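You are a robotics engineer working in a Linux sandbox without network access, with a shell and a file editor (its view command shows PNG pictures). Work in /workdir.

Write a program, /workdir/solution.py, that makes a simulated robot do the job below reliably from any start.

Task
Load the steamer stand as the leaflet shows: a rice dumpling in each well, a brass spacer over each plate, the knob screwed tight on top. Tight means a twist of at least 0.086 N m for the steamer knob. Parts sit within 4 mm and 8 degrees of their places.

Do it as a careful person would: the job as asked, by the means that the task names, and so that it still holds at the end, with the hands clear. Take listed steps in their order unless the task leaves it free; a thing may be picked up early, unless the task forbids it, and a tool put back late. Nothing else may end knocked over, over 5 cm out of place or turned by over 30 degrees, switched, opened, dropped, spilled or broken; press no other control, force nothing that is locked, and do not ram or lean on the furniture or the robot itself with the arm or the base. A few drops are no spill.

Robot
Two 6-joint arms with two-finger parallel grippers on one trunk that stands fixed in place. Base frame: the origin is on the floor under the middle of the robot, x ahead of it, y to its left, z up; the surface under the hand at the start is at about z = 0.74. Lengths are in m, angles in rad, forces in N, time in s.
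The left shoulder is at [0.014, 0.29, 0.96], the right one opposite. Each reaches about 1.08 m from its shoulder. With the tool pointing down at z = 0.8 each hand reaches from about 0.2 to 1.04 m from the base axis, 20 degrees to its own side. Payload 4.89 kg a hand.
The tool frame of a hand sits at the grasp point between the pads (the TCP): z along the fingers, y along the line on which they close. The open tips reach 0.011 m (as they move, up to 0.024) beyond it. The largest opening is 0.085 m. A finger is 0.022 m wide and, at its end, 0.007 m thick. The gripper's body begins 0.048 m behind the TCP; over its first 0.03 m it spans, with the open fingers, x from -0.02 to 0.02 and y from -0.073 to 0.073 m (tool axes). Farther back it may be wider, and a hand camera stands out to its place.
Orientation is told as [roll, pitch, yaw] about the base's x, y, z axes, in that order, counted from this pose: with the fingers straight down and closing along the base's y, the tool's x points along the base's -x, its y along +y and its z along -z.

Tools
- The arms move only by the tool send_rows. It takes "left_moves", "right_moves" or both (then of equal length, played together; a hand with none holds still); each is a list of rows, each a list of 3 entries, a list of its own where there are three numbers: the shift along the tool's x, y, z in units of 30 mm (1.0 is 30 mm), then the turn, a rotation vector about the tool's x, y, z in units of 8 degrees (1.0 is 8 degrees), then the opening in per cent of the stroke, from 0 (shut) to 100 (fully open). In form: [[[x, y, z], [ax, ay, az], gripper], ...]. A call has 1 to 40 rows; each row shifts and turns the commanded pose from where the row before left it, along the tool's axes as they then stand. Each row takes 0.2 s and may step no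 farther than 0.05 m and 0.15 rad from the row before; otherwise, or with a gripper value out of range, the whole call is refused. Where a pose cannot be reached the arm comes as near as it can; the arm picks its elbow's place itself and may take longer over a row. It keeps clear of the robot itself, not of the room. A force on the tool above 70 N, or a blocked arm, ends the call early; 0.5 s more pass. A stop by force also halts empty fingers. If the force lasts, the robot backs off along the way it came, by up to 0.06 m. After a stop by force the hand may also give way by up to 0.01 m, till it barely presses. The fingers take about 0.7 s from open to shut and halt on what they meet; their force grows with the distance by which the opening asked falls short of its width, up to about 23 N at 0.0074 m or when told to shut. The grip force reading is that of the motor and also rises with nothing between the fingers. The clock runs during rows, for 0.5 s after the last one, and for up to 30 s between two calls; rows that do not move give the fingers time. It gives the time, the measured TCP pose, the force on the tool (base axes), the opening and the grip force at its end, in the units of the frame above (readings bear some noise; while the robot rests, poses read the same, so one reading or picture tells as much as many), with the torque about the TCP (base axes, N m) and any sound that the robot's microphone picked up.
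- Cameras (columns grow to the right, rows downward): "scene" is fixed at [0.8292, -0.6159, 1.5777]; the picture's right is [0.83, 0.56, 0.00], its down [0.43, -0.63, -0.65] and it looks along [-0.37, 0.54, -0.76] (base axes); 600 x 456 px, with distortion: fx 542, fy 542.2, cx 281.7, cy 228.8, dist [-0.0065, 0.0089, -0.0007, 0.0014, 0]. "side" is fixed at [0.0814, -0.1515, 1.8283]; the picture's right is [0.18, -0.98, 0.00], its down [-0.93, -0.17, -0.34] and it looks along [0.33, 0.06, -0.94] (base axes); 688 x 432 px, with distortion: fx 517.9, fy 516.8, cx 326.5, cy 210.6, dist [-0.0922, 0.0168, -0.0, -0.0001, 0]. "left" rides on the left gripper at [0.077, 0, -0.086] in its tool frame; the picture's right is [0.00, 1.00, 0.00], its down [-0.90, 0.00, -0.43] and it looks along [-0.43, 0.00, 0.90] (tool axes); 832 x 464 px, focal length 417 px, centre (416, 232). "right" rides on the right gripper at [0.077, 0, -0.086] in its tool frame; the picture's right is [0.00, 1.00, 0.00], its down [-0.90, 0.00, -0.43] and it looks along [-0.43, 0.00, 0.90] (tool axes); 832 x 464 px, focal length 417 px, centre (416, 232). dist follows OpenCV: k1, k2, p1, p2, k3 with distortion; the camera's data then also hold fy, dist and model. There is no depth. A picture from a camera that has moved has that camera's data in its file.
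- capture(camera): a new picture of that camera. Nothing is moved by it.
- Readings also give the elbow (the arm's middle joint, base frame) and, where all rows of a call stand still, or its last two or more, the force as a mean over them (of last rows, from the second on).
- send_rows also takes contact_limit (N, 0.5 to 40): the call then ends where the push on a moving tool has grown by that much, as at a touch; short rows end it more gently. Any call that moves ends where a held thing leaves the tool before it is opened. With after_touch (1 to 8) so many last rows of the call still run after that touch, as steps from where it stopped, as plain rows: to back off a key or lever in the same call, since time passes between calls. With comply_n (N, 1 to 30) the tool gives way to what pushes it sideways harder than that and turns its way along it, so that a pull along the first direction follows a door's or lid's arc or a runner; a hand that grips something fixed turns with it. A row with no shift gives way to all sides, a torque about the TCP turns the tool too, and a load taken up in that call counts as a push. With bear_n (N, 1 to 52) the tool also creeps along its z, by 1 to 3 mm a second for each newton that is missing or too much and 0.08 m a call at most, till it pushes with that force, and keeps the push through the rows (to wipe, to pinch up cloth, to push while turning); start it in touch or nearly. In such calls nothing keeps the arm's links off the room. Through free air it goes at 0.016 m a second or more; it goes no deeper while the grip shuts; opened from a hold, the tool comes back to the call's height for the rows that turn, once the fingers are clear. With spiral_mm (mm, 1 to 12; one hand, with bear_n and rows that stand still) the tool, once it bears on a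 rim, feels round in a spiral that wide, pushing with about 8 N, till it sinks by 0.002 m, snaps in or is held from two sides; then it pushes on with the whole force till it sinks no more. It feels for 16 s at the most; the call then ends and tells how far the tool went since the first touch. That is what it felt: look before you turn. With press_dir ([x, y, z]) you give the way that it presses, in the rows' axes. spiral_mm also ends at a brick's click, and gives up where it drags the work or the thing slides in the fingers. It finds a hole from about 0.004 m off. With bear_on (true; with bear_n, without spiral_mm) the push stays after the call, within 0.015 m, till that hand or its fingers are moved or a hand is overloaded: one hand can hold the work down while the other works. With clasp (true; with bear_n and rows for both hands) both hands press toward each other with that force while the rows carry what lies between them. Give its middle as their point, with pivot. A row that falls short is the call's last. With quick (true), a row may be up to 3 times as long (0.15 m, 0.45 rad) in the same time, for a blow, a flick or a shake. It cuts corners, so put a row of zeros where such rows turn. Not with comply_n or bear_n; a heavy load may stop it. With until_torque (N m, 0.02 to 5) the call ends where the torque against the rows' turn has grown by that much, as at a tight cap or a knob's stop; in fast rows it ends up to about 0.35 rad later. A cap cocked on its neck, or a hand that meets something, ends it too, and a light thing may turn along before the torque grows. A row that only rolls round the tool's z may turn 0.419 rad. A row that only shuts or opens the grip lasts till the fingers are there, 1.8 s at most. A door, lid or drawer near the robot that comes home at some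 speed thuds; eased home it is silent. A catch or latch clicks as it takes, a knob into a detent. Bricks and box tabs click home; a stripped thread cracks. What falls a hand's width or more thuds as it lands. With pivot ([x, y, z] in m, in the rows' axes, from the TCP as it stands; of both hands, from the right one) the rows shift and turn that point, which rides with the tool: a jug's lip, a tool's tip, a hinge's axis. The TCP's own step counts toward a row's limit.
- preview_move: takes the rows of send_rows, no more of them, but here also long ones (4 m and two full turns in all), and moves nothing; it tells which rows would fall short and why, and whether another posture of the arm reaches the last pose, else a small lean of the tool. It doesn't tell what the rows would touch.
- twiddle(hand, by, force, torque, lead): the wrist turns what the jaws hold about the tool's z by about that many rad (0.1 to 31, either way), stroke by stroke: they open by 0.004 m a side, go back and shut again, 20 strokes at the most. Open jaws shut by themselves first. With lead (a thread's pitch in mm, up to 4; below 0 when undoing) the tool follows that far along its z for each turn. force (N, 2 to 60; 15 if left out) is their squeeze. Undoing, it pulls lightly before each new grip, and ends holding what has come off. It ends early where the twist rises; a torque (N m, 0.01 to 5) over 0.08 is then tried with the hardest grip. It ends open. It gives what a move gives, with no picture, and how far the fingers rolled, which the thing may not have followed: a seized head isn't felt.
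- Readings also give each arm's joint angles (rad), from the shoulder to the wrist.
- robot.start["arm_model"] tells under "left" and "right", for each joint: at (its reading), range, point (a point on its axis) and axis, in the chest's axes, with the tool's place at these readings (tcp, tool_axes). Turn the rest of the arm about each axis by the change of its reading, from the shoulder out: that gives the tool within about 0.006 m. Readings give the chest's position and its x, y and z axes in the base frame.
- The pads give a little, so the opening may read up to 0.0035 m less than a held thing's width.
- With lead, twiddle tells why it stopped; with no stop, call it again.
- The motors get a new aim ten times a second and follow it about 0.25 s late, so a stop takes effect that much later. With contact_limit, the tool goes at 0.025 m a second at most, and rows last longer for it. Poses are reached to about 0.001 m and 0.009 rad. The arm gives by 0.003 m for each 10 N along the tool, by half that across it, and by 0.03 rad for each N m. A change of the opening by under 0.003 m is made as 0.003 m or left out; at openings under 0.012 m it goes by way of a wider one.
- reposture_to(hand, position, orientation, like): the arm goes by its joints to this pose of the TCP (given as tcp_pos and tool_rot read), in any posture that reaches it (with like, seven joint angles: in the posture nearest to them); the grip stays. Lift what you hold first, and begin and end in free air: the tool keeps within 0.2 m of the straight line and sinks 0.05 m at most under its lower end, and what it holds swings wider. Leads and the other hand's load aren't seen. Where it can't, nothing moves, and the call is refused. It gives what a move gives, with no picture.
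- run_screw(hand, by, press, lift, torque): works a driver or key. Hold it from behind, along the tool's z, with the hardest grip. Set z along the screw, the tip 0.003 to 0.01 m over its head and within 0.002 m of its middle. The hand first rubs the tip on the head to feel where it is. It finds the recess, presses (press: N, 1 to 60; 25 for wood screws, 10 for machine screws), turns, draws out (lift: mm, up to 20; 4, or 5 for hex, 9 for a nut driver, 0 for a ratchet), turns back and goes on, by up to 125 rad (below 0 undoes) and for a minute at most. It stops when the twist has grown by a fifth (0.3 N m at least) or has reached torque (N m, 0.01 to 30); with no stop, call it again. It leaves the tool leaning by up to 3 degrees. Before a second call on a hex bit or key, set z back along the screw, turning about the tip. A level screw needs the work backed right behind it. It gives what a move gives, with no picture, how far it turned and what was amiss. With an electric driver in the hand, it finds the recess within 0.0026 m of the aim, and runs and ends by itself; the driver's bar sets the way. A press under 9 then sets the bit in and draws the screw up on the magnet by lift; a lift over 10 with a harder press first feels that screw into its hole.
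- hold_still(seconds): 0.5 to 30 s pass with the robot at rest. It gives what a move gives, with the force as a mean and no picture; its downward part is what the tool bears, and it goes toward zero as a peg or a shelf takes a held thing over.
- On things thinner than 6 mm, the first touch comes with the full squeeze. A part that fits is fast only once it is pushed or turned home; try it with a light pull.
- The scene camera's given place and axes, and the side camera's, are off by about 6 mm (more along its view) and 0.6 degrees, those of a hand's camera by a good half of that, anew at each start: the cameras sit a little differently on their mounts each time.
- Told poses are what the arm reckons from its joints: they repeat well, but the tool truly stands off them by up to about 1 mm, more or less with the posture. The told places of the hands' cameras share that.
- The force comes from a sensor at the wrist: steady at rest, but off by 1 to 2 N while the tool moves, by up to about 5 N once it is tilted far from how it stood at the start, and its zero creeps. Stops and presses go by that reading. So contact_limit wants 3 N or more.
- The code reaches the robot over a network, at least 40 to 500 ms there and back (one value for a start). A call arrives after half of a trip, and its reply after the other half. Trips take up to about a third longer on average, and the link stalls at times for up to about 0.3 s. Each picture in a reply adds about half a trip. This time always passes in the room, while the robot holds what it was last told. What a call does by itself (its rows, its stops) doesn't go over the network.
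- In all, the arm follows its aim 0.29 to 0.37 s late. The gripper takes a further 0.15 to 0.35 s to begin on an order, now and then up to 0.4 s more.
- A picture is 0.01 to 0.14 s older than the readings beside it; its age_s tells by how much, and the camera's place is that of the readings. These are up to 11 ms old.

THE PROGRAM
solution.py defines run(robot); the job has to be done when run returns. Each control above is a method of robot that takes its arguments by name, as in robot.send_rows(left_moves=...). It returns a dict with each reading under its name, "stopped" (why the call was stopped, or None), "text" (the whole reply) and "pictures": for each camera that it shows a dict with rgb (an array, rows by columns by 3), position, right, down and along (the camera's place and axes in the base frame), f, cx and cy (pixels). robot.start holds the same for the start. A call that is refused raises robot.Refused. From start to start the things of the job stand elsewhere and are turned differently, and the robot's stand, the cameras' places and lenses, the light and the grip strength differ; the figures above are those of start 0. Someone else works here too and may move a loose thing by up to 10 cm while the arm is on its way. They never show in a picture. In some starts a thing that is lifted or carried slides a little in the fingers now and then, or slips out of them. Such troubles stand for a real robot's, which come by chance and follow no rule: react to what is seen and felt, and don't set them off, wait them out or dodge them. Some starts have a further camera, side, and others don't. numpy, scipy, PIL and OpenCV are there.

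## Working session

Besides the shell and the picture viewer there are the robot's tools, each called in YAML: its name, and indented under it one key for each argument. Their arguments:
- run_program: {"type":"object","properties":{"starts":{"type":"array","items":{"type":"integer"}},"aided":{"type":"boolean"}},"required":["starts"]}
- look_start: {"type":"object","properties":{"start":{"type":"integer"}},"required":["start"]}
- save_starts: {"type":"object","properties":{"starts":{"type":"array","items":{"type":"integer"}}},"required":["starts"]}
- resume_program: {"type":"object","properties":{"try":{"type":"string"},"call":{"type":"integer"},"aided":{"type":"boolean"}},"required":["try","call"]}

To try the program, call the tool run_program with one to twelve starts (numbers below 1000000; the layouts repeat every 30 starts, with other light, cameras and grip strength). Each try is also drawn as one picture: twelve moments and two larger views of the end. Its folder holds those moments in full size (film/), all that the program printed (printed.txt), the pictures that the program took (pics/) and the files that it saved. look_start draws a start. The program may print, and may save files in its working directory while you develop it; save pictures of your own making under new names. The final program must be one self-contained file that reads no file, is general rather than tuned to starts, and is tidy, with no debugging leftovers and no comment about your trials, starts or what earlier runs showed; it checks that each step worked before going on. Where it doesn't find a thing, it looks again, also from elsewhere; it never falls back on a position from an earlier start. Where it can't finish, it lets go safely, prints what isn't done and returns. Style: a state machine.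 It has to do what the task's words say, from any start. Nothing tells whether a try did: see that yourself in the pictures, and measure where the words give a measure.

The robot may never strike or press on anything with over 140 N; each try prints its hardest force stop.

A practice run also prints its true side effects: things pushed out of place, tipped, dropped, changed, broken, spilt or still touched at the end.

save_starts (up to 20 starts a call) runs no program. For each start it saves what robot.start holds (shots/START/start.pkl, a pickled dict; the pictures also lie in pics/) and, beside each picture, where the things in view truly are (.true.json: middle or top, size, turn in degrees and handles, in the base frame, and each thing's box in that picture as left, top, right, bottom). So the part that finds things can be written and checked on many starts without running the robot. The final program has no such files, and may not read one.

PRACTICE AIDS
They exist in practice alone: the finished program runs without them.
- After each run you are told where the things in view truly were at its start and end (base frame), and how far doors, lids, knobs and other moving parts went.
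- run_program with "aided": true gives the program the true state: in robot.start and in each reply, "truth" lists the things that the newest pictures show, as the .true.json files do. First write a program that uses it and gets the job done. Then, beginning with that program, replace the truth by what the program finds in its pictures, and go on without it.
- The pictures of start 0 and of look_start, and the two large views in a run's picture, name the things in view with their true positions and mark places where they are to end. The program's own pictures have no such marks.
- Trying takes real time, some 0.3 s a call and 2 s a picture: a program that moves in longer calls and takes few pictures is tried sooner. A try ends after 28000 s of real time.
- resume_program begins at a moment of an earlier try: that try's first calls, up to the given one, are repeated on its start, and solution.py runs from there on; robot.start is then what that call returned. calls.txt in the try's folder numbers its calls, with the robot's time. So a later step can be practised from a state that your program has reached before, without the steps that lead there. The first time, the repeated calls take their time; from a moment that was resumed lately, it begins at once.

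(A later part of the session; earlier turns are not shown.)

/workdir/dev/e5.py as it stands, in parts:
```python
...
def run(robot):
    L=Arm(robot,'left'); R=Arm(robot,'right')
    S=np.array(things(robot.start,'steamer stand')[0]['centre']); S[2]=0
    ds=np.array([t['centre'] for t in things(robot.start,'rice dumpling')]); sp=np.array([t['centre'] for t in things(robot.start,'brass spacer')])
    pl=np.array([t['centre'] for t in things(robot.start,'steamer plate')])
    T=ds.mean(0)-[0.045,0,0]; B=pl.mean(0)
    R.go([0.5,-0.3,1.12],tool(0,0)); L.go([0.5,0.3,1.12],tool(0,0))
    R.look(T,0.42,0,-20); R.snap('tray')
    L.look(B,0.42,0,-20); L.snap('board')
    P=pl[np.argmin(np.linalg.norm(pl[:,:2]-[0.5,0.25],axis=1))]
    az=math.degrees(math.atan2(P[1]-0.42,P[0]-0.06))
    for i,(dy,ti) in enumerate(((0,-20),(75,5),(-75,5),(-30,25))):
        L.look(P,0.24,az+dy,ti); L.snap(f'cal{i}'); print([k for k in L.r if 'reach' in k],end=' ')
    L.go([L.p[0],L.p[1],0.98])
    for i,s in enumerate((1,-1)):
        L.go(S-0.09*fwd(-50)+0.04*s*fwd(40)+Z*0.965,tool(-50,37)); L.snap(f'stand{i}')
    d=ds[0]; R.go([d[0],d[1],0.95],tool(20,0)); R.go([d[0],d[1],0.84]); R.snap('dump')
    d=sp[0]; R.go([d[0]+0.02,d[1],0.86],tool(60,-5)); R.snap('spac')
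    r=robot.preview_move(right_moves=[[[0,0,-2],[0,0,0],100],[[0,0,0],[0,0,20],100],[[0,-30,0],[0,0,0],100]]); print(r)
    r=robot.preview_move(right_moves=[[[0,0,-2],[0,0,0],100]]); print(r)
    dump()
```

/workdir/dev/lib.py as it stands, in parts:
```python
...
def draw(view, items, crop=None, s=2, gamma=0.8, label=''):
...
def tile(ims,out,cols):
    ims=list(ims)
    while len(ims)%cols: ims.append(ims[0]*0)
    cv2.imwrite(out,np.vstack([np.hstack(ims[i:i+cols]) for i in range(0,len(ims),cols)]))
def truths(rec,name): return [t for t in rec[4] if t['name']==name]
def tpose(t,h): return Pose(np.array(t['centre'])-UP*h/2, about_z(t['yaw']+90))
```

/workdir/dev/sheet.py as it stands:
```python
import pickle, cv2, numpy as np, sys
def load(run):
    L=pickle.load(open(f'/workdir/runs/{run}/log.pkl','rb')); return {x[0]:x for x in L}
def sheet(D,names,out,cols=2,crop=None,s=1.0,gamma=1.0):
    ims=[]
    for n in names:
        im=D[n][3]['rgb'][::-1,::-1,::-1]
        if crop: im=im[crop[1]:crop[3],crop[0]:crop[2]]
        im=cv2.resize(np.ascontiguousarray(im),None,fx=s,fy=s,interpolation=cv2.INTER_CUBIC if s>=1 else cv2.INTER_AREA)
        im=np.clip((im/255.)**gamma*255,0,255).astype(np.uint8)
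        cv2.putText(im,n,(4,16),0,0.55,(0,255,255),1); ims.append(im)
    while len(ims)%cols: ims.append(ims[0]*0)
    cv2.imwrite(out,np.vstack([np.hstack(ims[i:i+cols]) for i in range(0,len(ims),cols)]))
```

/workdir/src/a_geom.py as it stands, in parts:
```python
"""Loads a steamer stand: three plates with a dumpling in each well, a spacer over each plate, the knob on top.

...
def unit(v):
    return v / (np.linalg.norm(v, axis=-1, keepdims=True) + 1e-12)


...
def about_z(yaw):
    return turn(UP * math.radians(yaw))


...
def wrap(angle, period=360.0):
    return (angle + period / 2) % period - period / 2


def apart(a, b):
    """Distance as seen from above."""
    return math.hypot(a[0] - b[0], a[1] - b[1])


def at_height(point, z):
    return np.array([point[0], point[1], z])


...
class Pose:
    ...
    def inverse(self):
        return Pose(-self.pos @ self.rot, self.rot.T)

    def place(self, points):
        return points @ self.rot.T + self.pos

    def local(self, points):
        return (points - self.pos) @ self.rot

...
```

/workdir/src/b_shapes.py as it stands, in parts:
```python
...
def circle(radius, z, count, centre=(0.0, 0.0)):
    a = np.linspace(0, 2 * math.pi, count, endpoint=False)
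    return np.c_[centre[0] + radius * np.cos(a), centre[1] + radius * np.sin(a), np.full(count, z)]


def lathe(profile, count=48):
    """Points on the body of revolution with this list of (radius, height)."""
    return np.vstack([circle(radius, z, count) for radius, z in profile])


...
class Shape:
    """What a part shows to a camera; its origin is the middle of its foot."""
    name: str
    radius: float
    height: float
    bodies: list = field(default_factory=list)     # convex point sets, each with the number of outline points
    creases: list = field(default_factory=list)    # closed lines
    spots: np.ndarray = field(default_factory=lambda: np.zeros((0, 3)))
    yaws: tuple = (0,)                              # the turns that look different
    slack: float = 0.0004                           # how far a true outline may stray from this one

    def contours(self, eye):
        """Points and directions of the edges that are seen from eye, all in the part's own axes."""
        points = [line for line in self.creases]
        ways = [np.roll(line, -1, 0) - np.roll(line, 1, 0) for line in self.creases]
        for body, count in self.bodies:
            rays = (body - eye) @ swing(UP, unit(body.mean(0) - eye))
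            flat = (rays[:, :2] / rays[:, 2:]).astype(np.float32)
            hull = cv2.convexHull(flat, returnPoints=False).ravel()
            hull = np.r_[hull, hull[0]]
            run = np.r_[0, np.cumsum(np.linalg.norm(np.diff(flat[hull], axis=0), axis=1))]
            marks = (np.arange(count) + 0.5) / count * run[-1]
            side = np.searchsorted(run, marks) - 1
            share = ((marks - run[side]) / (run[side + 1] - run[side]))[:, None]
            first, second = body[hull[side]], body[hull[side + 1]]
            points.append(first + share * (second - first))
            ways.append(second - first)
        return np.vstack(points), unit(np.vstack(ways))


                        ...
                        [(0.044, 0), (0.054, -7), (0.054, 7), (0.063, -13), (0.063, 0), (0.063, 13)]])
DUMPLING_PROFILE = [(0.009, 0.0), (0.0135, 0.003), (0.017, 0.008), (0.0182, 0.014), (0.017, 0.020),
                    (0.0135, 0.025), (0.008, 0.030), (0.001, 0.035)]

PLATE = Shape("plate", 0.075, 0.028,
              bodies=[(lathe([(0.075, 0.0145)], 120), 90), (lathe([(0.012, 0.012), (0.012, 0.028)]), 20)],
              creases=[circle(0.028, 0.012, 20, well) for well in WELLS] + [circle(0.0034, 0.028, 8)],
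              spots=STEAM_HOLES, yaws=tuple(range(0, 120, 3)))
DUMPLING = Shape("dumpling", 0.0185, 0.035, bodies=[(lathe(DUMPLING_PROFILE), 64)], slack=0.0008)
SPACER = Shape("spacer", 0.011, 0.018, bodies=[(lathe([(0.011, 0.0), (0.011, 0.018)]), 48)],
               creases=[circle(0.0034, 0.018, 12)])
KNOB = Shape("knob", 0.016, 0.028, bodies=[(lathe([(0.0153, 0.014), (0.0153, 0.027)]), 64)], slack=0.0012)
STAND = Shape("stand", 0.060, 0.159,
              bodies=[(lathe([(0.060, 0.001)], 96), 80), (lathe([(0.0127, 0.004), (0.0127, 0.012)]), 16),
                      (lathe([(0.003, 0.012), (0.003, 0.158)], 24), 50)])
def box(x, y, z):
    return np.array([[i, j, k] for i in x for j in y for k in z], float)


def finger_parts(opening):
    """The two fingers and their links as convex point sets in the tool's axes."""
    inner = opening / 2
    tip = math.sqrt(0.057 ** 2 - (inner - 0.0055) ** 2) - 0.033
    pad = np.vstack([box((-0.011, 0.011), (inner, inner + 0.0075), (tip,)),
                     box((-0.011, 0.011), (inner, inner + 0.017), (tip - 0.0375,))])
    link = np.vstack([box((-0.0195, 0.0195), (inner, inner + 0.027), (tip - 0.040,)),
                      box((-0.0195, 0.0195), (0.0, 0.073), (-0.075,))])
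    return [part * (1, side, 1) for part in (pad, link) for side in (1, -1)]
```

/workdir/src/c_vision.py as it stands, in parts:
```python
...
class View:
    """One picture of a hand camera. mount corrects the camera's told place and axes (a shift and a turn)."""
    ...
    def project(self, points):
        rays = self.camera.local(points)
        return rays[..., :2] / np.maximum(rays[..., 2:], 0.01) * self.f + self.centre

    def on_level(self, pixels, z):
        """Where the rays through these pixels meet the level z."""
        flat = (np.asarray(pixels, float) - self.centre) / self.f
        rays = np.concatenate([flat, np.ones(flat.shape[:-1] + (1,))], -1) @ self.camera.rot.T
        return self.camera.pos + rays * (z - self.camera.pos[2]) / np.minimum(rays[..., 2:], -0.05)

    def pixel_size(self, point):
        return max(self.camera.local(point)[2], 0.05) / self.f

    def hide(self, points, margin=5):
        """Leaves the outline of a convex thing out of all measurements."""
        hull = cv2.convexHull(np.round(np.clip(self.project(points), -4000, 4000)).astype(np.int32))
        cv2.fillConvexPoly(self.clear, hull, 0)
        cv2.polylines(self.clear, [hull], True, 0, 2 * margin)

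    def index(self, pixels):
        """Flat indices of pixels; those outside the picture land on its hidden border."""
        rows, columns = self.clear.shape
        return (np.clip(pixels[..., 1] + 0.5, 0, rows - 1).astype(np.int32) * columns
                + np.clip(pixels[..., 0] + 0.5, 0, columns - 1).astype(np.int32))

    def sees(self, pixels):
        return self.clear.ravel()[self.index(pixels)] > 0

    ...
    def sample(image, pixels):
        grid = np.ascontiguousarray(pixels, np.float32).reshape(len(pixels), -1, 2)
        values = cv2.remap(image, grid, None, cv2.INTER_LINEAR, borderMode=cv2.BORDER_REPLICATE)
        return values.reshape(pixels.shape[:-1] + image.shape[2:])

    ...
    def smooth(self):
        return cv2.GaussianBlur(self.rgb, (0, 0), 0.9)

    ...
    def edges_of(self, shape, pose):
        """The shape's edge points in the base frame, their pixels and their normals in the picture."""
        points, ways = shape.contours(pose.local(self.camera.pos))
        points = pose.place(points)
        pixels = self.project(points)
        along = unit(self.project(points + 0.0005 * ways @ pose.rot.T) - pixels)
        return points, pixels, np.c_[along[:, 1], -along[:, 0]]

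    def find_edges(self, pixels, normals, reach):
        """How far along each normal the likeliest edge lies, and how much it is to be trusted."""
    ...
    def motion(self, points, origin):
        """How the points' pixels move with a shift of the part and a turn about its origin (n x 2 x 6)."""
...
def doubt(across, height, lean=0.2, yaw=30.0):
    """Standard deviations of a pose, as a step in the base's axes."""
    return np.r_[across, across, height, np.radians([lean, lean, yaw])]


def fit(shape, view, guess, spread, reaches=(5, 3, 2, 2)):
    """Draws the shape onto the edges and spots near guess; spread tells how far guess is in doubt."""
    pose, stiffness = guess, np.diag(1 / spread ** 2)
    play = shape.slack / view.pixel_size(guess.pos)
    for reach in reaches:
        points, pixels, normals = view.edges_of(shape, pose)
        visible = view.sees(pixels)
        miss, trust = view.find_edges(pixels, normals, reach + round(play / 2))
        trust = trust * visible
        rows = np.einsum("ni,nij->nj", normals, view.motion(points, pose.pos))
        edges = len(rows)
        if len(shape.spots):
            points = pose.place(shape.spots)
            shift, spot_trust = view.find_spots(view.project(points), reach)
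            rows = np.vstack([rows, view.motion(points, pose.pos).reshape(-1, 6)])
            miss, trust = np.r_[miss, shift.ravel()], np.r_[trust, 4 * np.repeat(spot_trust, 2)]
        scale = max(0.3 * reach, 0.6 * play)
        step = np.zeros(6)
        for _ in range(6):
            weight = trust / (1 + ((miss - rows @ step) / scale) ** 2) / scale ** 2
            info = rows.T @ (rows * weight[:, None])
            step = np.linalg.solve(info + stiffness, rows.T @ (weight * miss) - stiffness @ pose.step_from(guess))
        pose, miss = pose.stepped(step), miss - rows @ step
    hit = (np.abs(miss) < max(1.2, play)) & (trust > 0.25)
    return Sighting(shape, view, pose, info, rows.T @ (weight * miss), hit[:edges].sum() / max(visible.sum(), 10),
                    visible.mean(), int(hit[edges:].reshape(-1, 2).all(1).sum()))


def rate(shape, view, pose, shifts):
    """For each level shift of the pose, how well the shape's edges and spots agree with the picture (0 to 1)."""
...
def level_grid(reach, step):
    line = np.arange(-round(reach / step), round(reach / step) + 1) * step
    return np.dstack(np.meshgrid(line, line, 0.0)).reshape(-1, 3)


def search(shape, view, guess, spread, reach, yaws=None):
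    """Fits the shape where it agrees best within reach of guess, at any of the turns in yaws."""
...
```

View /workdir/view/a.png

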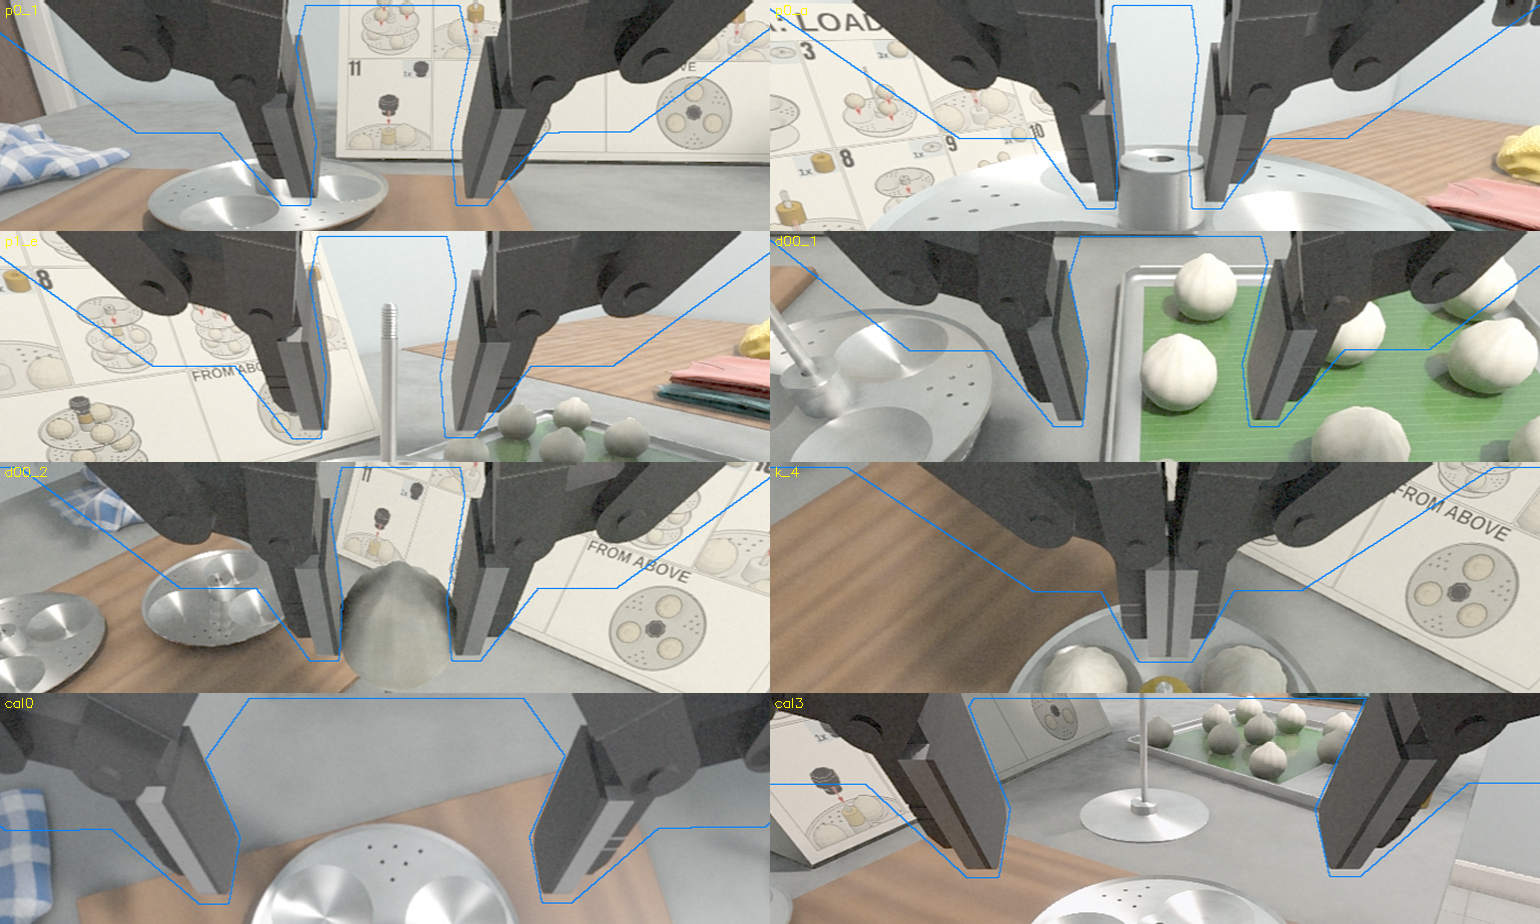

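```bash
cd /workdir; python3 - <<'E'
p='src/b_shapes.py'; s=open(p).read()
s=s.replace("- 0.033\n","- 0.034\n").replace("box((-0.0195, 0.0195), (inner, inner + 0.027), (tip - 0.040,))","box((-0.016, 0.016), (inner, inner + 0.027), (tip - 0.041,))").replace("(0.0, 0.073), (-0.075,)","(0.0, min(inner + 0.043, 0.073)), (-0.075,)")
open(p,'w').write(s)
E
cat >> dev/lib.py <<'E'
CAM=Pose(np.array([0.077,0,-0.0866]),Rotation.from_matrix(np.array([[0,1,0],[-0.903,0,-0.429],[-0.429,0,0.903]]).T).as_matrix())
MOUNTS=pickle.load(open('/workdir/dev/mounts.pkl','rb'))
def mview(rec,m,margin=4):
    v=View(rec[3],m); H=v.told@CAM.inverse()
    if margin:
        for p in finger_parts(rec[2][rec[1]+'_gripper_width']): v.hide(H.place(p),margin)
    v.hand=H
    return v
E
cat > /tmp/a.py <<'E'
exec(open('/workdir/dev/lib.py').read())
D=load('005_start0'); obs=[]
for tag,rec in D.items():
    if tag[0] in 'ds' and tag[-1] in '01e':
        v=mview(rec,MOUNTS['0right'])
        for t in truths(rec,'rice dumpling'):
            P=tpose(t,.035); P=Pose(P.pos)
            if t['tilt']<2 and P.pos[2]<0.746 and np.linalg.norm(P.pos-v.camera.pos)<0.26: obs.append((v,P,tag))
for st in (3,5,11,13,23,29):
    for tag in ('stand0','stand1'):
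        rec=load(f'009_start{st}')[tag]; v=mview(rec,MOUNTS[st])
        for t in truths(rec,'rice dumpling'):
            if t['tilt']<2: obs.append((v,Pose(tpose(t,.035).pos),tag))
prof=np.array([(0.009,0.0),(0.0135,0.003),(0.016,0.0065),(0.0178,0.011),(0.0182,0.015),(0.0173,0.019),(0.0148,0.023),(0.011,0.027),(0.0065,0.031),(0.001,0.035)])
for it in range(4):
    sh=Shape('d',.0185,.035,bodies=[(lathe(prof),64)],slack=0.0008); A=[];B=[];ims=[];ms=[]
    for v,P,tag in obs:
        s=search(sh,v,P,doubt(.004,.0004,.1,1),0.003)
        if s.shown<0.95 or s.match<0.6: continue
        ms.append((s.match,*(s.pose.pos-P.pos)*1000))
        pts,px,n=v.edges_of(sh,s.pose); miss,tr=v.find_edges(px,n,4)
        loc=s.pose.local(pts); out=unit(loc*[1,1,0]); J=np.einsum('ni,nij->nj',n,v.motion(pts,s.pose.pos))[:,:3]
        gain=(J*out).sum(1)
        W=np.stack([np.interp(loc[:,2],prof[:,1],np.eye(len(prof))[k]) for k in range(len(prof))],1)
        ok=(tr>0.5)&(abs(miss)<3); A.append((W*gain[:,None])[ok]); B.append(miss[ok])
        if it==3 and np.linalg.norm(P.pos-v.camera.pos)<0.2 or it==3 and tag=='stand0' and len(ims)<24: ims.append(draw(v,[(sh,s.pose)],(*v.project(s.pose.place(UP*.015)),120,120),2,.8,tag))
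    A=np.vstack(A);B=np.concatenate(B); d=np.linalg.solve(A.T@A+np.eye(len(prof))*2e7,A.T@B); prof[:,0]+=d
    print(len(ms),np.mean(ms,0),np.std(ms,0),prof[:,0]*1000)
tile(ims[::max(1,len(ims)//12)][:12],'view/a.png',6)
E
python3 /tmp/a.py
```

```text
35 [ 0.67  1.25 -3.83  0.1 ] [0.05 1.63 2.97 0.16] [ 8.84 13.33 16.12 17.99 18.63 17.64 15.09 11.22  5.85  0.57]
58 [ 0.69  1.43 -4.35  0.12] [0.06 1.63 3.17 0.17] [ 8.69 12.77 16.13 18.29 19.17 17.89 15.25 11.16  5.31 -0.14]
68 [ 0.72  1.68 -4.52  0.11] [0.07 1.7  3.13 0.18] [ 8.17 12.28 16.01 18.51 19.54 18.06 15.34 11.09  4.91 -0.57]
75 [ 0.72  1.87 -4.91  0.04] [0.07 1.74 3.22 0.14] [ 7.45 11.72 15.78 18.68 19.69 18.14 15.48 11.14  4.5  -1.28]
```

View /workdir/view/a.png

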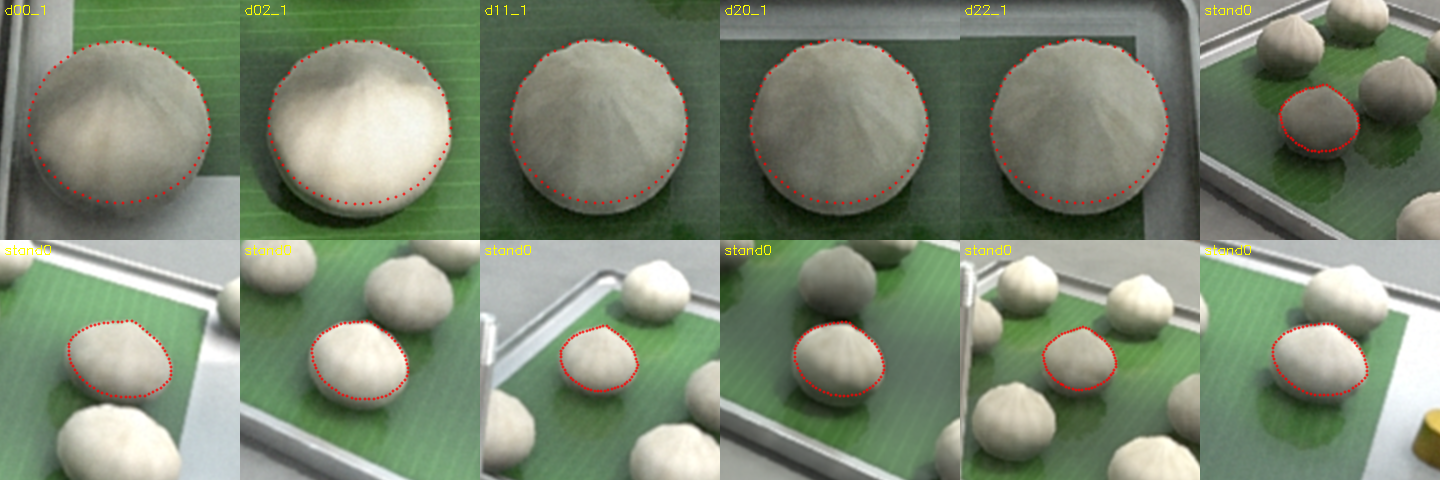

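```bash
cd /workdir; sed -i 's/^prof=.*/prof=np.array([(0.012,0.0),(0.0155,0.0025),(0.0178,0.006),(0.0186,0.010),(0.0183,0.015),(0.0168,0.019),(0.014,0.023),(0.0095,0.027),(0.0045,0.031),(0.001,0.035)])/; s/doubt(.004,.0004,.1,1),0.003)/doubt(.002,.0002,.1,1),0.002)/; s/s.match<0.6/s.match<0.5/' /tmp/a.py; python3 /tmp/a.py
```

```text
74 [ 0.6   1.88 -4.19  0.09] [0.07 1.79 2.68 0.05] [12.03 15.58 17.83 19.17 18.73 17.25 14.9  10.94  5.11  0.96]
104 [ 0.65  1.42 -4.42  0.13] [0.08 1.6  2.54 0.06] [12.03 15.93 17.87 19.39 19.3  18.06 15.6  12.12  5.38  0.77]
113 [ 0.78  1.24 -4.25  0.12] [0.14 1.54 2.36 0.06] [11.64 16.09 18.11 19.58 19.51 18.57 16.07 12.35  5.43  0.72]
118 [ 0.78  1.35 -4.33  0.07] [0.15 1.47 2.3  0.05] [11.17 16.07 18.19 19.54 19.52 18.64 16.21 12.44  5.56  0.84]
```

View /workdir/view/a.png

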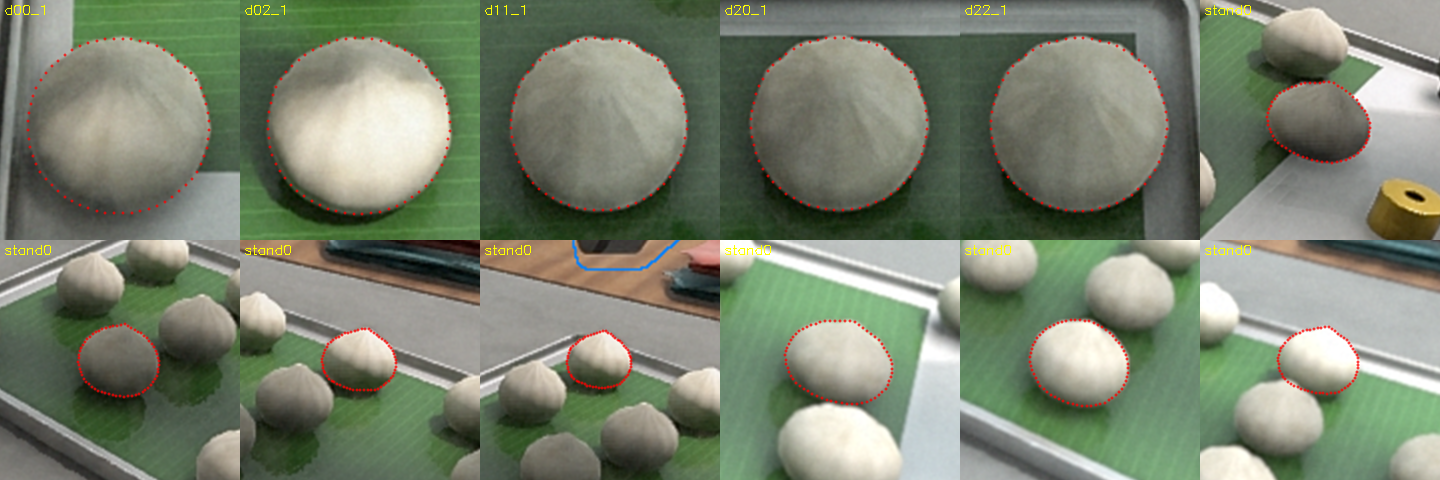

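```bash
cd /workdir; python3 - <<'E'
p='src/b_shapes.py'; s=open(p).read()
i=s.index('DUMPLING_PROFILE ='); j=s.index('PLATE = Shape')
s=s[:i]+'''DUMPLING_PROFILE = [(0.011, 0.0), (0.0158, 0.003), (0.018, 0.0065), (0.0193, 0.0105), (0.0193, 0.0155),
                    (0.0183, 0.0195), (0.016, 0.0235), (0.0122, 0.0275), (0.001, 0.036)]

'''+s[j:]
s=s.replace('''DUMPLING = Shape''','''PLATE_RIM = Shape("plate", 0.075, 0.028, bodies=PLATE.bodies[:1])
DUMPLING = Shape''')
open(p,'w').write(s)
E
cat >> src/c_vision.py <<'E'
def scan(shape, view, z, least, most=24):
    """The places in the whole view, best first, where the shape would fit if it stood upright on the level z."""
    found = []
    rows, columns = view.clear.shape
    corners = view.on_level([[0, 0], [columns, 0], [0, rows], [columns, rows]], z)
    low = np.maximum(corners.min(0), view.camera.pos - 0.42)
    high = np.minimum(corners.max(0), view.camera.pos + 0.42)
    for x in np.arange(low[0], high[0] + 0.04, 0.04):
        for y in np.arange(low[1], high[1] + 0.04, 0.04):
            middle = np.array([x, y, z])
            if np.any(np.abs(view.project(middle) - view.centre) > view.centre + 30):
                continue
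            shifts = level_grid(0.021, 2 * view.pixel_size(middle))
            rates = rate(shape, view, Pose(middle), shifts)
            for _ in range(2):
                best = rates.argmax()
                found.append((rates[best], middle + shifts[best]))
                rates = rates * (np.linalg.norm(shifts - shifts[best], axis=1) > shape.radius)
    places = []
    for value, place in sorted(found, key=lambda item: -item[0]):
        if value > least and len(places) < most and all(apart(place, other) > shape.radius for other in places):
            places.append(place)
    return places


def colour_at(view, points):
    """The median colour at those of the points that are in clear view."""
    pixels = view.project(points)
    pixels = pixels[view.sees(pixels)]
    return np.median(view.sample(view.smooth, pixels), 0) if len(pixels) else np.zeros(3)


E
cat > /tmp/a.py <<'E'
exec(open('/workdir/dev/lib.py').read())
ims=[]
for st in (3,5,11,13,23,29):
    rec=load(f'009_start{st}')['tray']; v=mview(rec,np.zeros(6),14); items=[]
    for sh,name in ((DUMPLING,'rice dumpling'),(SPACER,'brass spacer'),(KNOB,None),(STAND,'steamer stand')):
        t0=time.time(); P=scan(sh,v,0.743,0.35); dt=time.time()-t0; T=truths(rec,name); good=[];bad=[]
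        for p in P:
            s=fit(sh,v,Pose(p),doubt(.005,.008)); r=rate(sh,v,s.pose,np.zeros((1,3)))[0]
            c=colour_at(v,s.pose.place(circle(sh.radius*(.9 if sh is KNOB else .65),sh.height*(0.6 if sh is DUMPLING else 1 if sh is not STAND else 0),16)))
            ok=any(apart(t['centre'],p)<0.012 for t in T)
            (good if ok else bad).append(f'{s.match:.2f}/{r:.2f}'+(str(c.astype(int)).replace(' ',',').replace(',,',',') if sh is not DUMPLING and s.match>.6 else ''))
            if s.match>0.6: items.append((sh,s.pose))
        print(st,sh.name,f'{dt:.1f}s',len(good),'of',len(T),*good,'| bad',*sorted(bad)[::-1][:4])
    ims.append(draw(v,items,(440,232,520,464),1))
tile(ims,'view/a.png',3)
E
python3 /tmp/a.py
```

```text
3 dumpling 0.5s 9 of 9 1.00/0.79 0.83/0.76 1.00/0.77 1.00/0.79 1.00/0.78 1.00/0.78 0.92/0.75 0.94/0.74 0.91/0.68 | bad 0.79/0.35 0.75/0.46 0.71/0.52 0.70/0.37
3 spacer 0.4s 3 of 3 0.67/0.60[88,64,19] 0.90/0.67[139,99,30] 0.83/0.69[108,79,22] | bad 0.84/0.36[0,0,0] 0.71/0.42[23,21,19] 0.68/0.39[0,0,0] 0.67/0.54[197,178,167]
3 knob 0.4s 0 of 0 | bad 0.88/0.73[183,174,146] 0.86/0.74[105,100,85] 0.83/0.49[68,65,57] 0.80/0.69[211,201,171]
3 stand 0.9s 1 of 1 0.66/0.59[111,103,92] | bad 0.70/0.37[0,0,0] 0.55/0.37 0.47/0.39
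5 dumpling 0.5s 9 of 9 1.00/0.78 1.00/0.79 1.00/0.78 0.92/0.77 1.00/0.77 0.95/0.74 1.00/0.78 0.89/0.67 0.58/0.52 | bad 0.75/0.39 0.70/0.35 0.62/0.42 0.62/0.39
5 spacer 0.4s 3 of 3 1.00/0.70[194,159,71] 0.80/0.68[141,113,42] 0.82/0.67[150,123,47] | bad 0.85/0.37[0,0,0] 0.70/0.38[0,0,0] 0.67/0.38[0,0,0] 0.65/0.39[253,254,254]
5 knob 0.4s 0 of 0 | bad 1.00/0.75[176,182,172] 0.89/0.72[218,226,215] 0.84/0.72[184,188,184] 0.83/0.68[37,40,43]
5 stand 0.9s 1 of 1 0.88/0.58[160,168,173] | bad 0.52/0.35 0.48/0.36
11 dumpling 0.5s 9 of 9 1.00/0.78 0.97/0.76 1.00/0.78 1.00/0.77 0.84/0.74 0.94/0.76 0.91/0.70 0.92/0.72 0.67/0.43 | bad 0.75/0.34 0.61/0.35 0.53/0.44 0.47/0.40
11 spacer 0.4s 3 of 3 0.92/0.66[186,144,47] 0.85/0.68[186,145,59] 0.82/0.65[102,81,23] | bad 0.70/0.56[188,181,167] 0.45/0.35 0.43/0.36 0.38/0.35
11 knob 0.4s 0 of 0 | bad 0.91/0.73[176,177,149] 0.89/0.64[97,94,86] 0.81/0.65[226,230,198] 0.80/0.70[225,228,198]
11 stand 0.9s 1 of 1 0.77/0.58[143,141,126] | bad 0.55/0.40 0.51/0.37
13 dumpling 0.4s 9 of 9 1.00/0.78 1.00/0.78 1.00/0.78 1.00/0.76 1.00/0.78 1.00/0.79 1.00/0.78 1.00/0.77 0.97/0.70 | bad 0.85/0.47 0.48/0.37 0.42/0.33 0.36/0.33
13 spacer 0.4s 3 of 3 1.00/0.73[189,150,57] 0.93/0.69[144,112,38] 0.98/0.69[111,88,27] | bad 0.82/0.60[180,175,165] 0.53/0.39 0.50/0.37 0.48/0.32
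13 knob 0.4s 0 of 0 | bad 1.00/0.37[0,0,0] 0.98/0.72[116,116,113] 0.95/0.73[173,173,150] 0.93/0.43[0,0,0]
13 stand 0.9s 1 of 1 0.73/0.58[156,160,151] | bad 0.48/0.35
23 dumpling 0.5s 9 of 9 1.00/0.78 1.00/0.77 1.00/0.78 1.00/0.77 1.00/0.79 1.00/0.74 1.00/0.76 0.86/0.74 0.91/0.71 | bad 0.79/0.37 0.67/0.29 0.54/0.43 0.53/0.42
23 spacer 0.4s 3 of 3 0.92/0.66[140,114,42] 0.83/0.65[207,170,68] 0.80/0.60[228,187,78] | bad 0.64/0.37[136,144,149] 0.60/0.53 0.50/0.40 0.50/0.35
23 knob 0.4s 0 of 0 | bad 0.91/0.71[229,237,226] 0.89/0.68[149,156,150] 0.86/0.72[206,216,200] 0.84/0.73[225,232,220]
23 stand 0.9s 1 of 1 0.77/0.60[152,159,164] | bad 0.56/0.41 0.47/0.40
29 dumpling 0.5s 9 of 9 1.00/0.78 1.00/0.78 1.00/0.78 1.00/0.78 0.98/0.71 1.00/0.74 1.00/0.78 0.84/0.67 0.73/0.56 | bad 0.80/0.38 0.61/0.43 0.58/0.39 0.45/0.40
29 spacer 0.4s 3 of 3 0.98/0.73[193,157,59] 0.90/0.69[225,186,80] 0.82/0.59[247,226,113] | bad 0.70/0.54[183,185,184] 0.64/0.38[0,0,0] 0.54/0.46 0.54/0.33
29 knob 0.4s 0 of 0 | bad 0.93/0.41[0,0,0] 0.90/0.42[0,0,0] 0.86/0.67[100,101,101] 0.81/0.65[217,218,203]
29 stand 0.9s 1 of 1 0.69/0.60[158,165,163] | bad 0.68/0.48[142,150,149] 0.58/0.39
```

```bash
cd /workdir; cat > /tmp/a.py <<'E'
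exec(open('/workdir/dev/lib.py').read())
ims=[]
def crop(rec,c,label,w=130,s=2.3): ims.append(draw(View(rec[3],np.zeros(6)),[],(*c,w,w),s,0.55,label))
for r in ('006_start0','007_start0','008_start0'): print(r,list(load(r)))
D=load('005_start0'); v=mview(D['k_0'],MOUNTS['0right']); K=np.array([0.284,-0.1835,0.76])
for t in ('k_0','k_1','k_2'): v=mview(D[t],MOUNTS['0right']); crop(D[t],v.project(K),t,200,1.5)
D=load('008_start0')
for t in list(D)[:6]: crop(D[t],(425,300),'8'+t,200,1.5)
D=load('009_start3'); v=mview(D['spac'],np.zeros(6)); crop(D['spac'],(832-537,464-415),'s3',100,3)
tile(ims,'view/a.png',5)
E
python3 /tmp/a.py
```

```text
006_start0 ['k_1', 'k_2', 'u0', 'u1', 'u2', 'u3', 'k_3', 'k_4', 'k_5']
007_start0 ['k_1', 'k_2', 'u0', 'u1', 'u2', 'u3']
008_start0 ['k_1', 'k_2', 'u0', 'u1', 'k_4', 'k_5', 'k_6', 'k_70', 'k_71', 'k_72', 'k_73', 'k_74', 'k_75', 'k_8']
```

View /workdir/view/a.png

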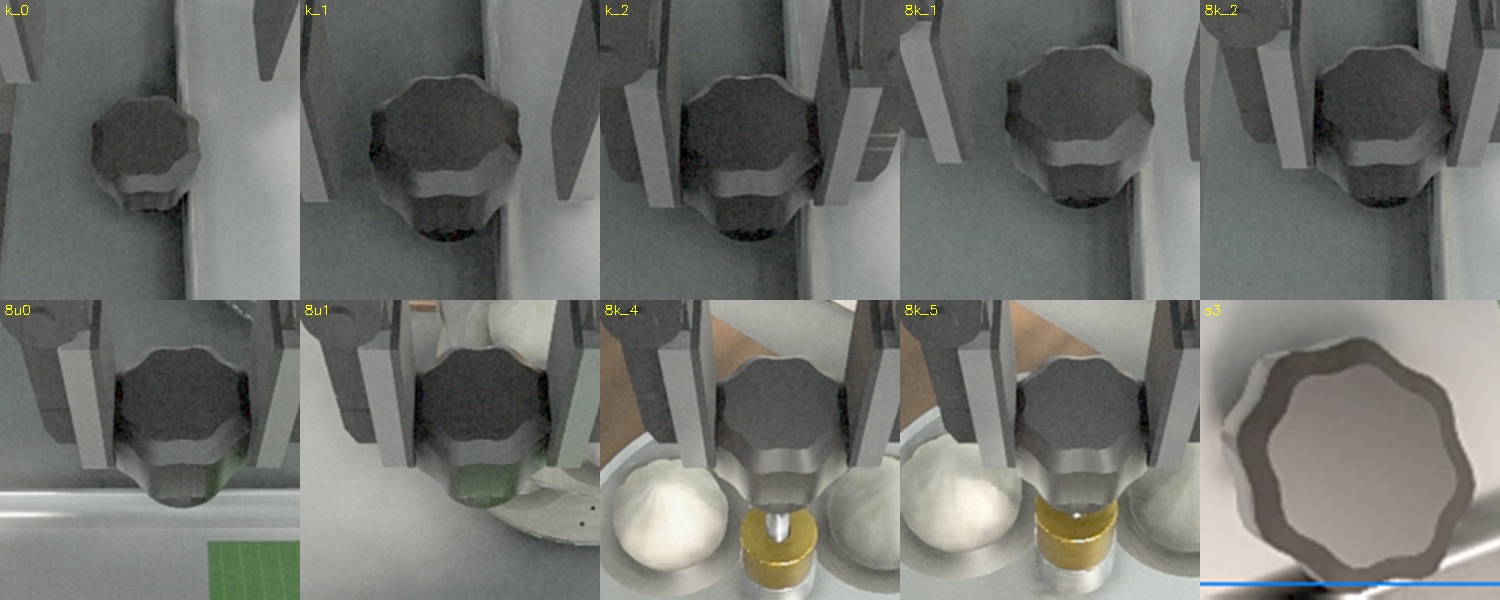

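```bash
cd /workdir; python3 - <<'E'
p='src/b_shapes.py'; s=open(p).read()
s=s.replace('''    spots: np''','''    skirts: list = field(default_factory=list)     # closed lines that show only on the side toward the camera
    spots: np''')
s=s.replace('''        points = [line for line in self.creases]
        ways = [np.roll(line, -1, 0) - np.roll(line, 1, 0) for line in self.creases]
''','''        points, ways = [], []
        for line, whole in [(line, True) for line in self.creases] + [(line, False) for line in self.skirts]:
            shown = whole | (((eye - line) * line)[:, :2].sum(1) > 0)
            points.append(line[shown])
            ways.append((np.roll(line, -1, 0) - np.roll(line, 1, 0))[shown])
''')
s=s.replace('''def lathe(''','''def lobed(radius, z, count=64):
    """The outline of the knob's head."""
    line = circle(1.0, z, count)
    line[:, :2] *= radius * (0.947 + 0.053 * np.cos(8 * np.arctan2(line[:, 1:2], line[:, :1])))
    return line


def lathe(''')
i=s.index('KNOB = Shape'); j=s.index('STAND = Shape')
s=s[:i]+'''KNOB = Shape("knob", 0.016, 0.028, creases=[lobed(0.016, 0.025), lobed(0.0135, 0.028)],
             skirts=[lobed(0.016, 0.014)], yaws=tuple(range(0, 45, 5)))
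'''+s[j:]
open(p,'w').write(s)
E
cat > /tmp/a.py <<'E'
exec(open('/workdir/dev/lib.py').read())
from scipy.optimize import least_squares
obs=[]; m=MOUNTS['0right']
D=load('005_start0'); K=np.array([0.284,-0.1835,0.74])
for t in ('k_0','k_1'): obs.append((mview(D[t],m,0),K,t))
D=load('008_start0'); obs.append((mview(D['k_1'],m,0),K,'k_1'))
for t in ('u0','u1','k_4','k_5'): v=mview(D[t],m,0); obs.append((v,v.hand.pos-UP*0.039,t))
v=mview(load('009_start3')['spac'],np.zeros(6),0); obs.append((v,at_height(v.on_level((832-537,464-415),0.772),0.744),'s3'))
x=np.array([16,25,13.5,28,16,14.])/1000
def mk(x): return Shape('k',.016,.028,creases=[lobed(x[0],x[1]),lobed(x[2],x[3])],skirts=[lobed(x[4],x[5])],yaws=tuple(range(0,45,5)))
for it in range(5):
    sh=mk(x); ims=[]; O=[]
    for v,p,t in obs:
        s=search(sh,v,Pose(p),doubt(.003,.001 if t!='s3' else .005),0.005)
        ims.append(draw(v,[(sh,s.pose)],(*v.project(s.pose.place(UP*.02)),140,140),2.5,.55,t))
        if it==4: print(t,round(s.match,2),(s.pose.pos-p)*1000,round(s.pose.yaw,1))
        if t=='s3': continue
        _,px,n=v.edges_of(sh,s.pose); miss,tr=v.find_edges(px,n,3); eye=s.pose.local(v.camera.pos); l=sh.skirts[0]
        O.append((v,s.pose,px+miss[:,None]*n,n,tr,((eye-l)*l)[:,:2].sum(1)>0))
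    def res(y):
        h=mk(y[:6]); o=[(y[3:4]-.028)*1e5,(y[0:1]-y[4:5])*3e3]
        for k,(v,P,e,n,tr,vis) in enumerate(O): o.append(((v.project(P.place(np.vstack(h.creases+[h.skirts[0][vis]]))+np.r_[y[6+2*k:8+2*k],0])-e)*n).sum(1)*tr)
        return np.concatenate(o)
    x=least_squares(res,np.r_[x,np.zeros(2*len(O))],loss='cauchy',f_scale=.7,x_scale=.001).x[:6]; print(x*1000)
tile(ims,'view/a.png',4)
E
python3 /tmp/a.py
```

```text
[15.85 25.31 13.38 28.   16.1  13.71]
[15.84 25.32 13.23 28.   16.07 13.24]
[15.95 24.78 12.8  28.   16.18 12.57]
[16.1  24.45 12.59 28.   16.04 11.72]
k_0 0.81 [-1.08 -0.73  0.79] 23.7
k_1 0.69 [-0.81  0.08 -0.11] 24.1
k_1 0.72 [-0.77 -0.05  0.05] 24.1
u0 0.76 [ 0.43  0.24 -0.28] 23.8
u1 0.73 [ 0.46  0.3  -0.18] 23.2
k_4 0.76 [ 0.35 -0.29 -2.85] 14.3
k_5 0.72 [ 0.24 -0.58 -2.54] 14.2
s3 0.96 [ 0.5  -2.37 -0.24] 4.8
[16.1  24.45 12.58 28.   15.94 11.53]
```

View /workdir/view/a.png

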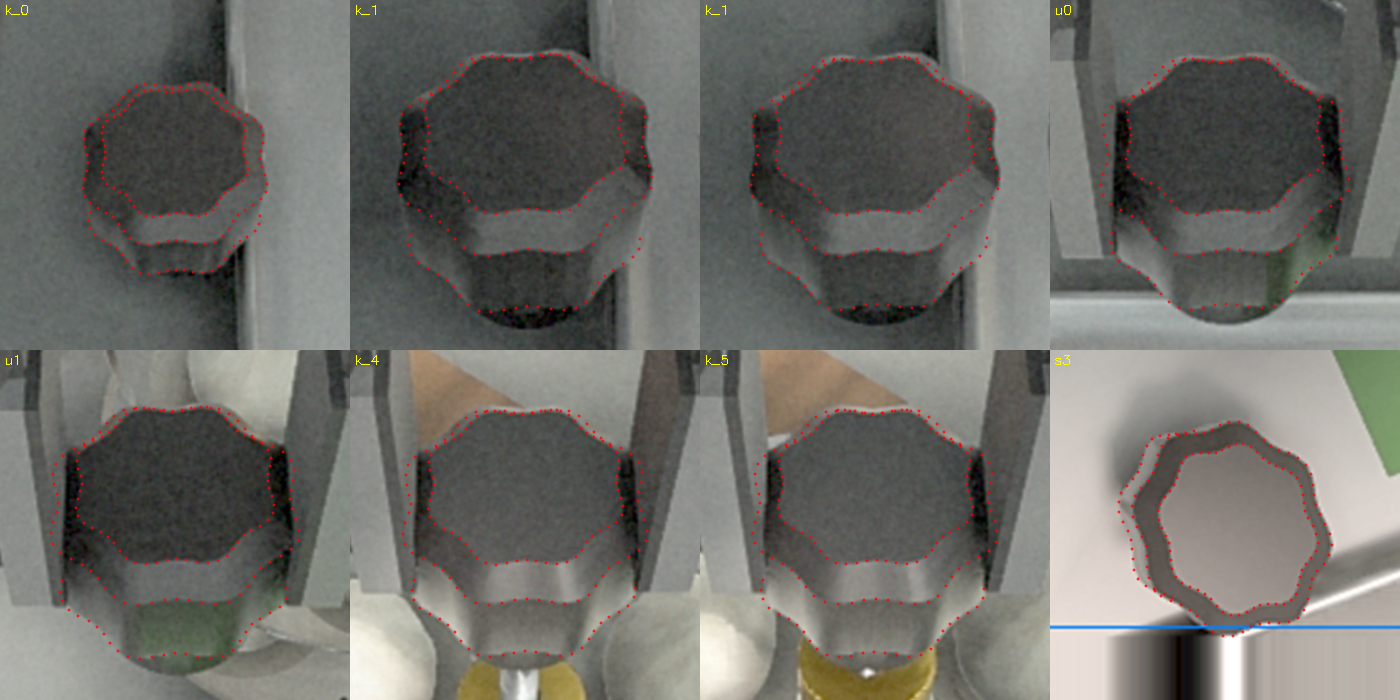

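```bash
cd /workdir; python3 - <<'E'
p='src/b_shapes.py'; s=open(p).read()
s=s.replace("creases=[lobed(0.016, 0.025), lobed(0.0135, 0.028)]","creases=[lobed(0.016, 0.0247), lobed(0.0126, 0.028)]").replace("skirts=[lobed(0.016, 0.014)]","skirts=[lobed(0.016, 0.0118)]")
open(p,'w').write(s)
E
cat > /tmp/a.py <<'E'
exec(open('/workdir/dev/lib.py').read())
import json,collections
names=collections.Counter()
for st in range(30):
    T=json.load(open(f'shots/{st}/pics/000_scene.true.json')) if glob.glob(f'shots/{st}/pics/000_scene.true.json') else None
    if st==0: print(type(T), str(T)[:300])
ims=[]
for st in (3,5,11,13,23,29):
    rec=load(f'009_start{st}')['tray']; v=mview(rec,np.zeros(6),14)
    for t in rec[4]: names[t['name']]+=1
    S=[];Tr=[]
    for t in truths(rec,'rice dumpling'):
        s=search(DUMPLING,v,Pose(tpose(t,.035).pos),doubt(.005,.0001),0.008)
        if s.match>.85: S.append(s.pose.pos[:2]); Tr.append(t['centre'][:2])
    A,_=cv2.estimateAffinePartial2D(np.array(S)*1000,np.array(Tr)*1000,method=cv2.LMEDS); sc=np.hypot(*A[0,:2])
    r,g,b=v.smooth.transpose(2,0,1); m=((g>1.12*r)&(g>1.12*b)&(g>20)).astype(np.uint8)
    m=cv2.morphologyEx(m,cv2.MORPH_OPEN,np.ones((3,3)))
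    n,lab,stt,_=cv2.connectedComponentsWithStats(m); k=1+stt[1:,4].argmax()
    P=v.on_level(np.argwhere(lab==k)[:,::-1],0.744); (cx,cy),(w,h),a=cv2.minAreaRect((P[:,:2]*1000).astype(np.float32))
    if abs(wrap(a,180))>45: a,w,h=a-90,h,w
    print(st,round(sc,3),'leaf',round(w*sc,1),round(h*sc,1),round(a,1),'area',round(len(P)*v.pixel_size(P.mean(0))**2,4))
    F=Pose(np.array([cx/1000,cy/1000,0.7525]),about_z(a))
    gx,gy=np.meshgrid(np.arange(-0.22,0.14,0.00075),np.arange(-0.135,0.135,0.00075)); G=F.place(np.dstack([gx,gy,gx*0])/sc)
    im=np.clip(v.sample(v.rgb,v.project(G)),0,255).astype(np.uint8)[:,:,::-1].copy()
    for x in (-0.19,-0.18,0.10,0.11): cv2.line(im,(int((x+.22)/.00075),150),(int((x+.22)/.00075),170),(0,0,255),1)
    for y in (-0.12,-0.11,0.11,0.12): cv2.line(im,(150,int((y+.135)/.00075)),(170,int((y+.135)/.00075)),(0,0,255),1)
    ims.append(im)
    tab=np.median(v.smooth[v.clear>0],0)
    yel=lambda c:round(float(((c[0]+c[1])/2-c[2])/(c.mean()+5)),3)
    print('   table',tab.astype(int),yel(tab),'dump',[yel(colour_at(v,tpose(t,.035).place(circle(.011,.027,16)))) for t in truths(rec,'rice dumpling')], 'steel',yel(colour_at(v,F.place(circle(.04,-0.008,16,(-0.14,0))))))
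print(names)
tile(ims,'view/a.png',3)
E
python3 /tmp/a.py
```

```text
<class 'dict'> {'time_s': 0.0, 'things': [{'name': 'steamer stand', 'centre': [0.45, 0.025, 0.819], 'size': [0.12, 0.12, 0.159], 'yaw': -78.0, 'tilt': 0, 'foot_top_z': [0.74, 0.899], 'box': [274, 164, 332, 243]}, {'name': 'steamer plate', 'centre': [0.38, 0.379, 0.762], 'size': [0.15, 0.148, 0.028], 'yaw': -93.0, 
3 1.002 leaf 198.7 218.2 -12.1 area 0.0302
   table [130 114  97] 0.21 dump [0.193, 0.189, 0.189, 0.176, 0.187, 0.177, 0.153, 0.191, 0.175] steel 0.153
5 0.994 leaf 198.3 218.6 0.3 area 0.0331
   table [144 141 137] 0.036 dump [0.035, 0.041, 0.018, 0.044, 0.038, 0.0, 0.049, 0.036, 0.002] steel -0.009
11 1.002 leaf 199.3 219.3 0.2 area 0.0328
   table [159 145 121] 0.208 dump [0.076, 0.16, 0.009, 0.153, 0.16, 0.031, 0.152, 0.162, 0.065] steel 0.11
13 0.994 leaf 198.9 219.0 -0.3 area 0.0305
   table [147 141 127] 0.115 dump [0.139, 0.137, 0.067, 0.129, 0.126, 0.061, 0.126, 0.131, 0.05] steel 0.101
23 1.004 leaf 198.5 218.7 1.5 area 0.0333
   table [153 154 149] 0.027 dump [0.026, 0.032, 0.0, 0.026, 0.02, 0.0, 0.007, 0.01, 0.0] steel -0.003
29 0.985 leaf 198.3 219.0 -0.0 area 0.034
   table [139 134 124] 0.09 dump [0.086, 0.057, 0.052, 0.081, 0.069, 0.049, 0.069, 0.08, 0.058] steel -0.003
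Counter({'rice dumpling': 54, 'steamer plate': 18, 'brass spacer': 18, 'steamer stand': 6})
```

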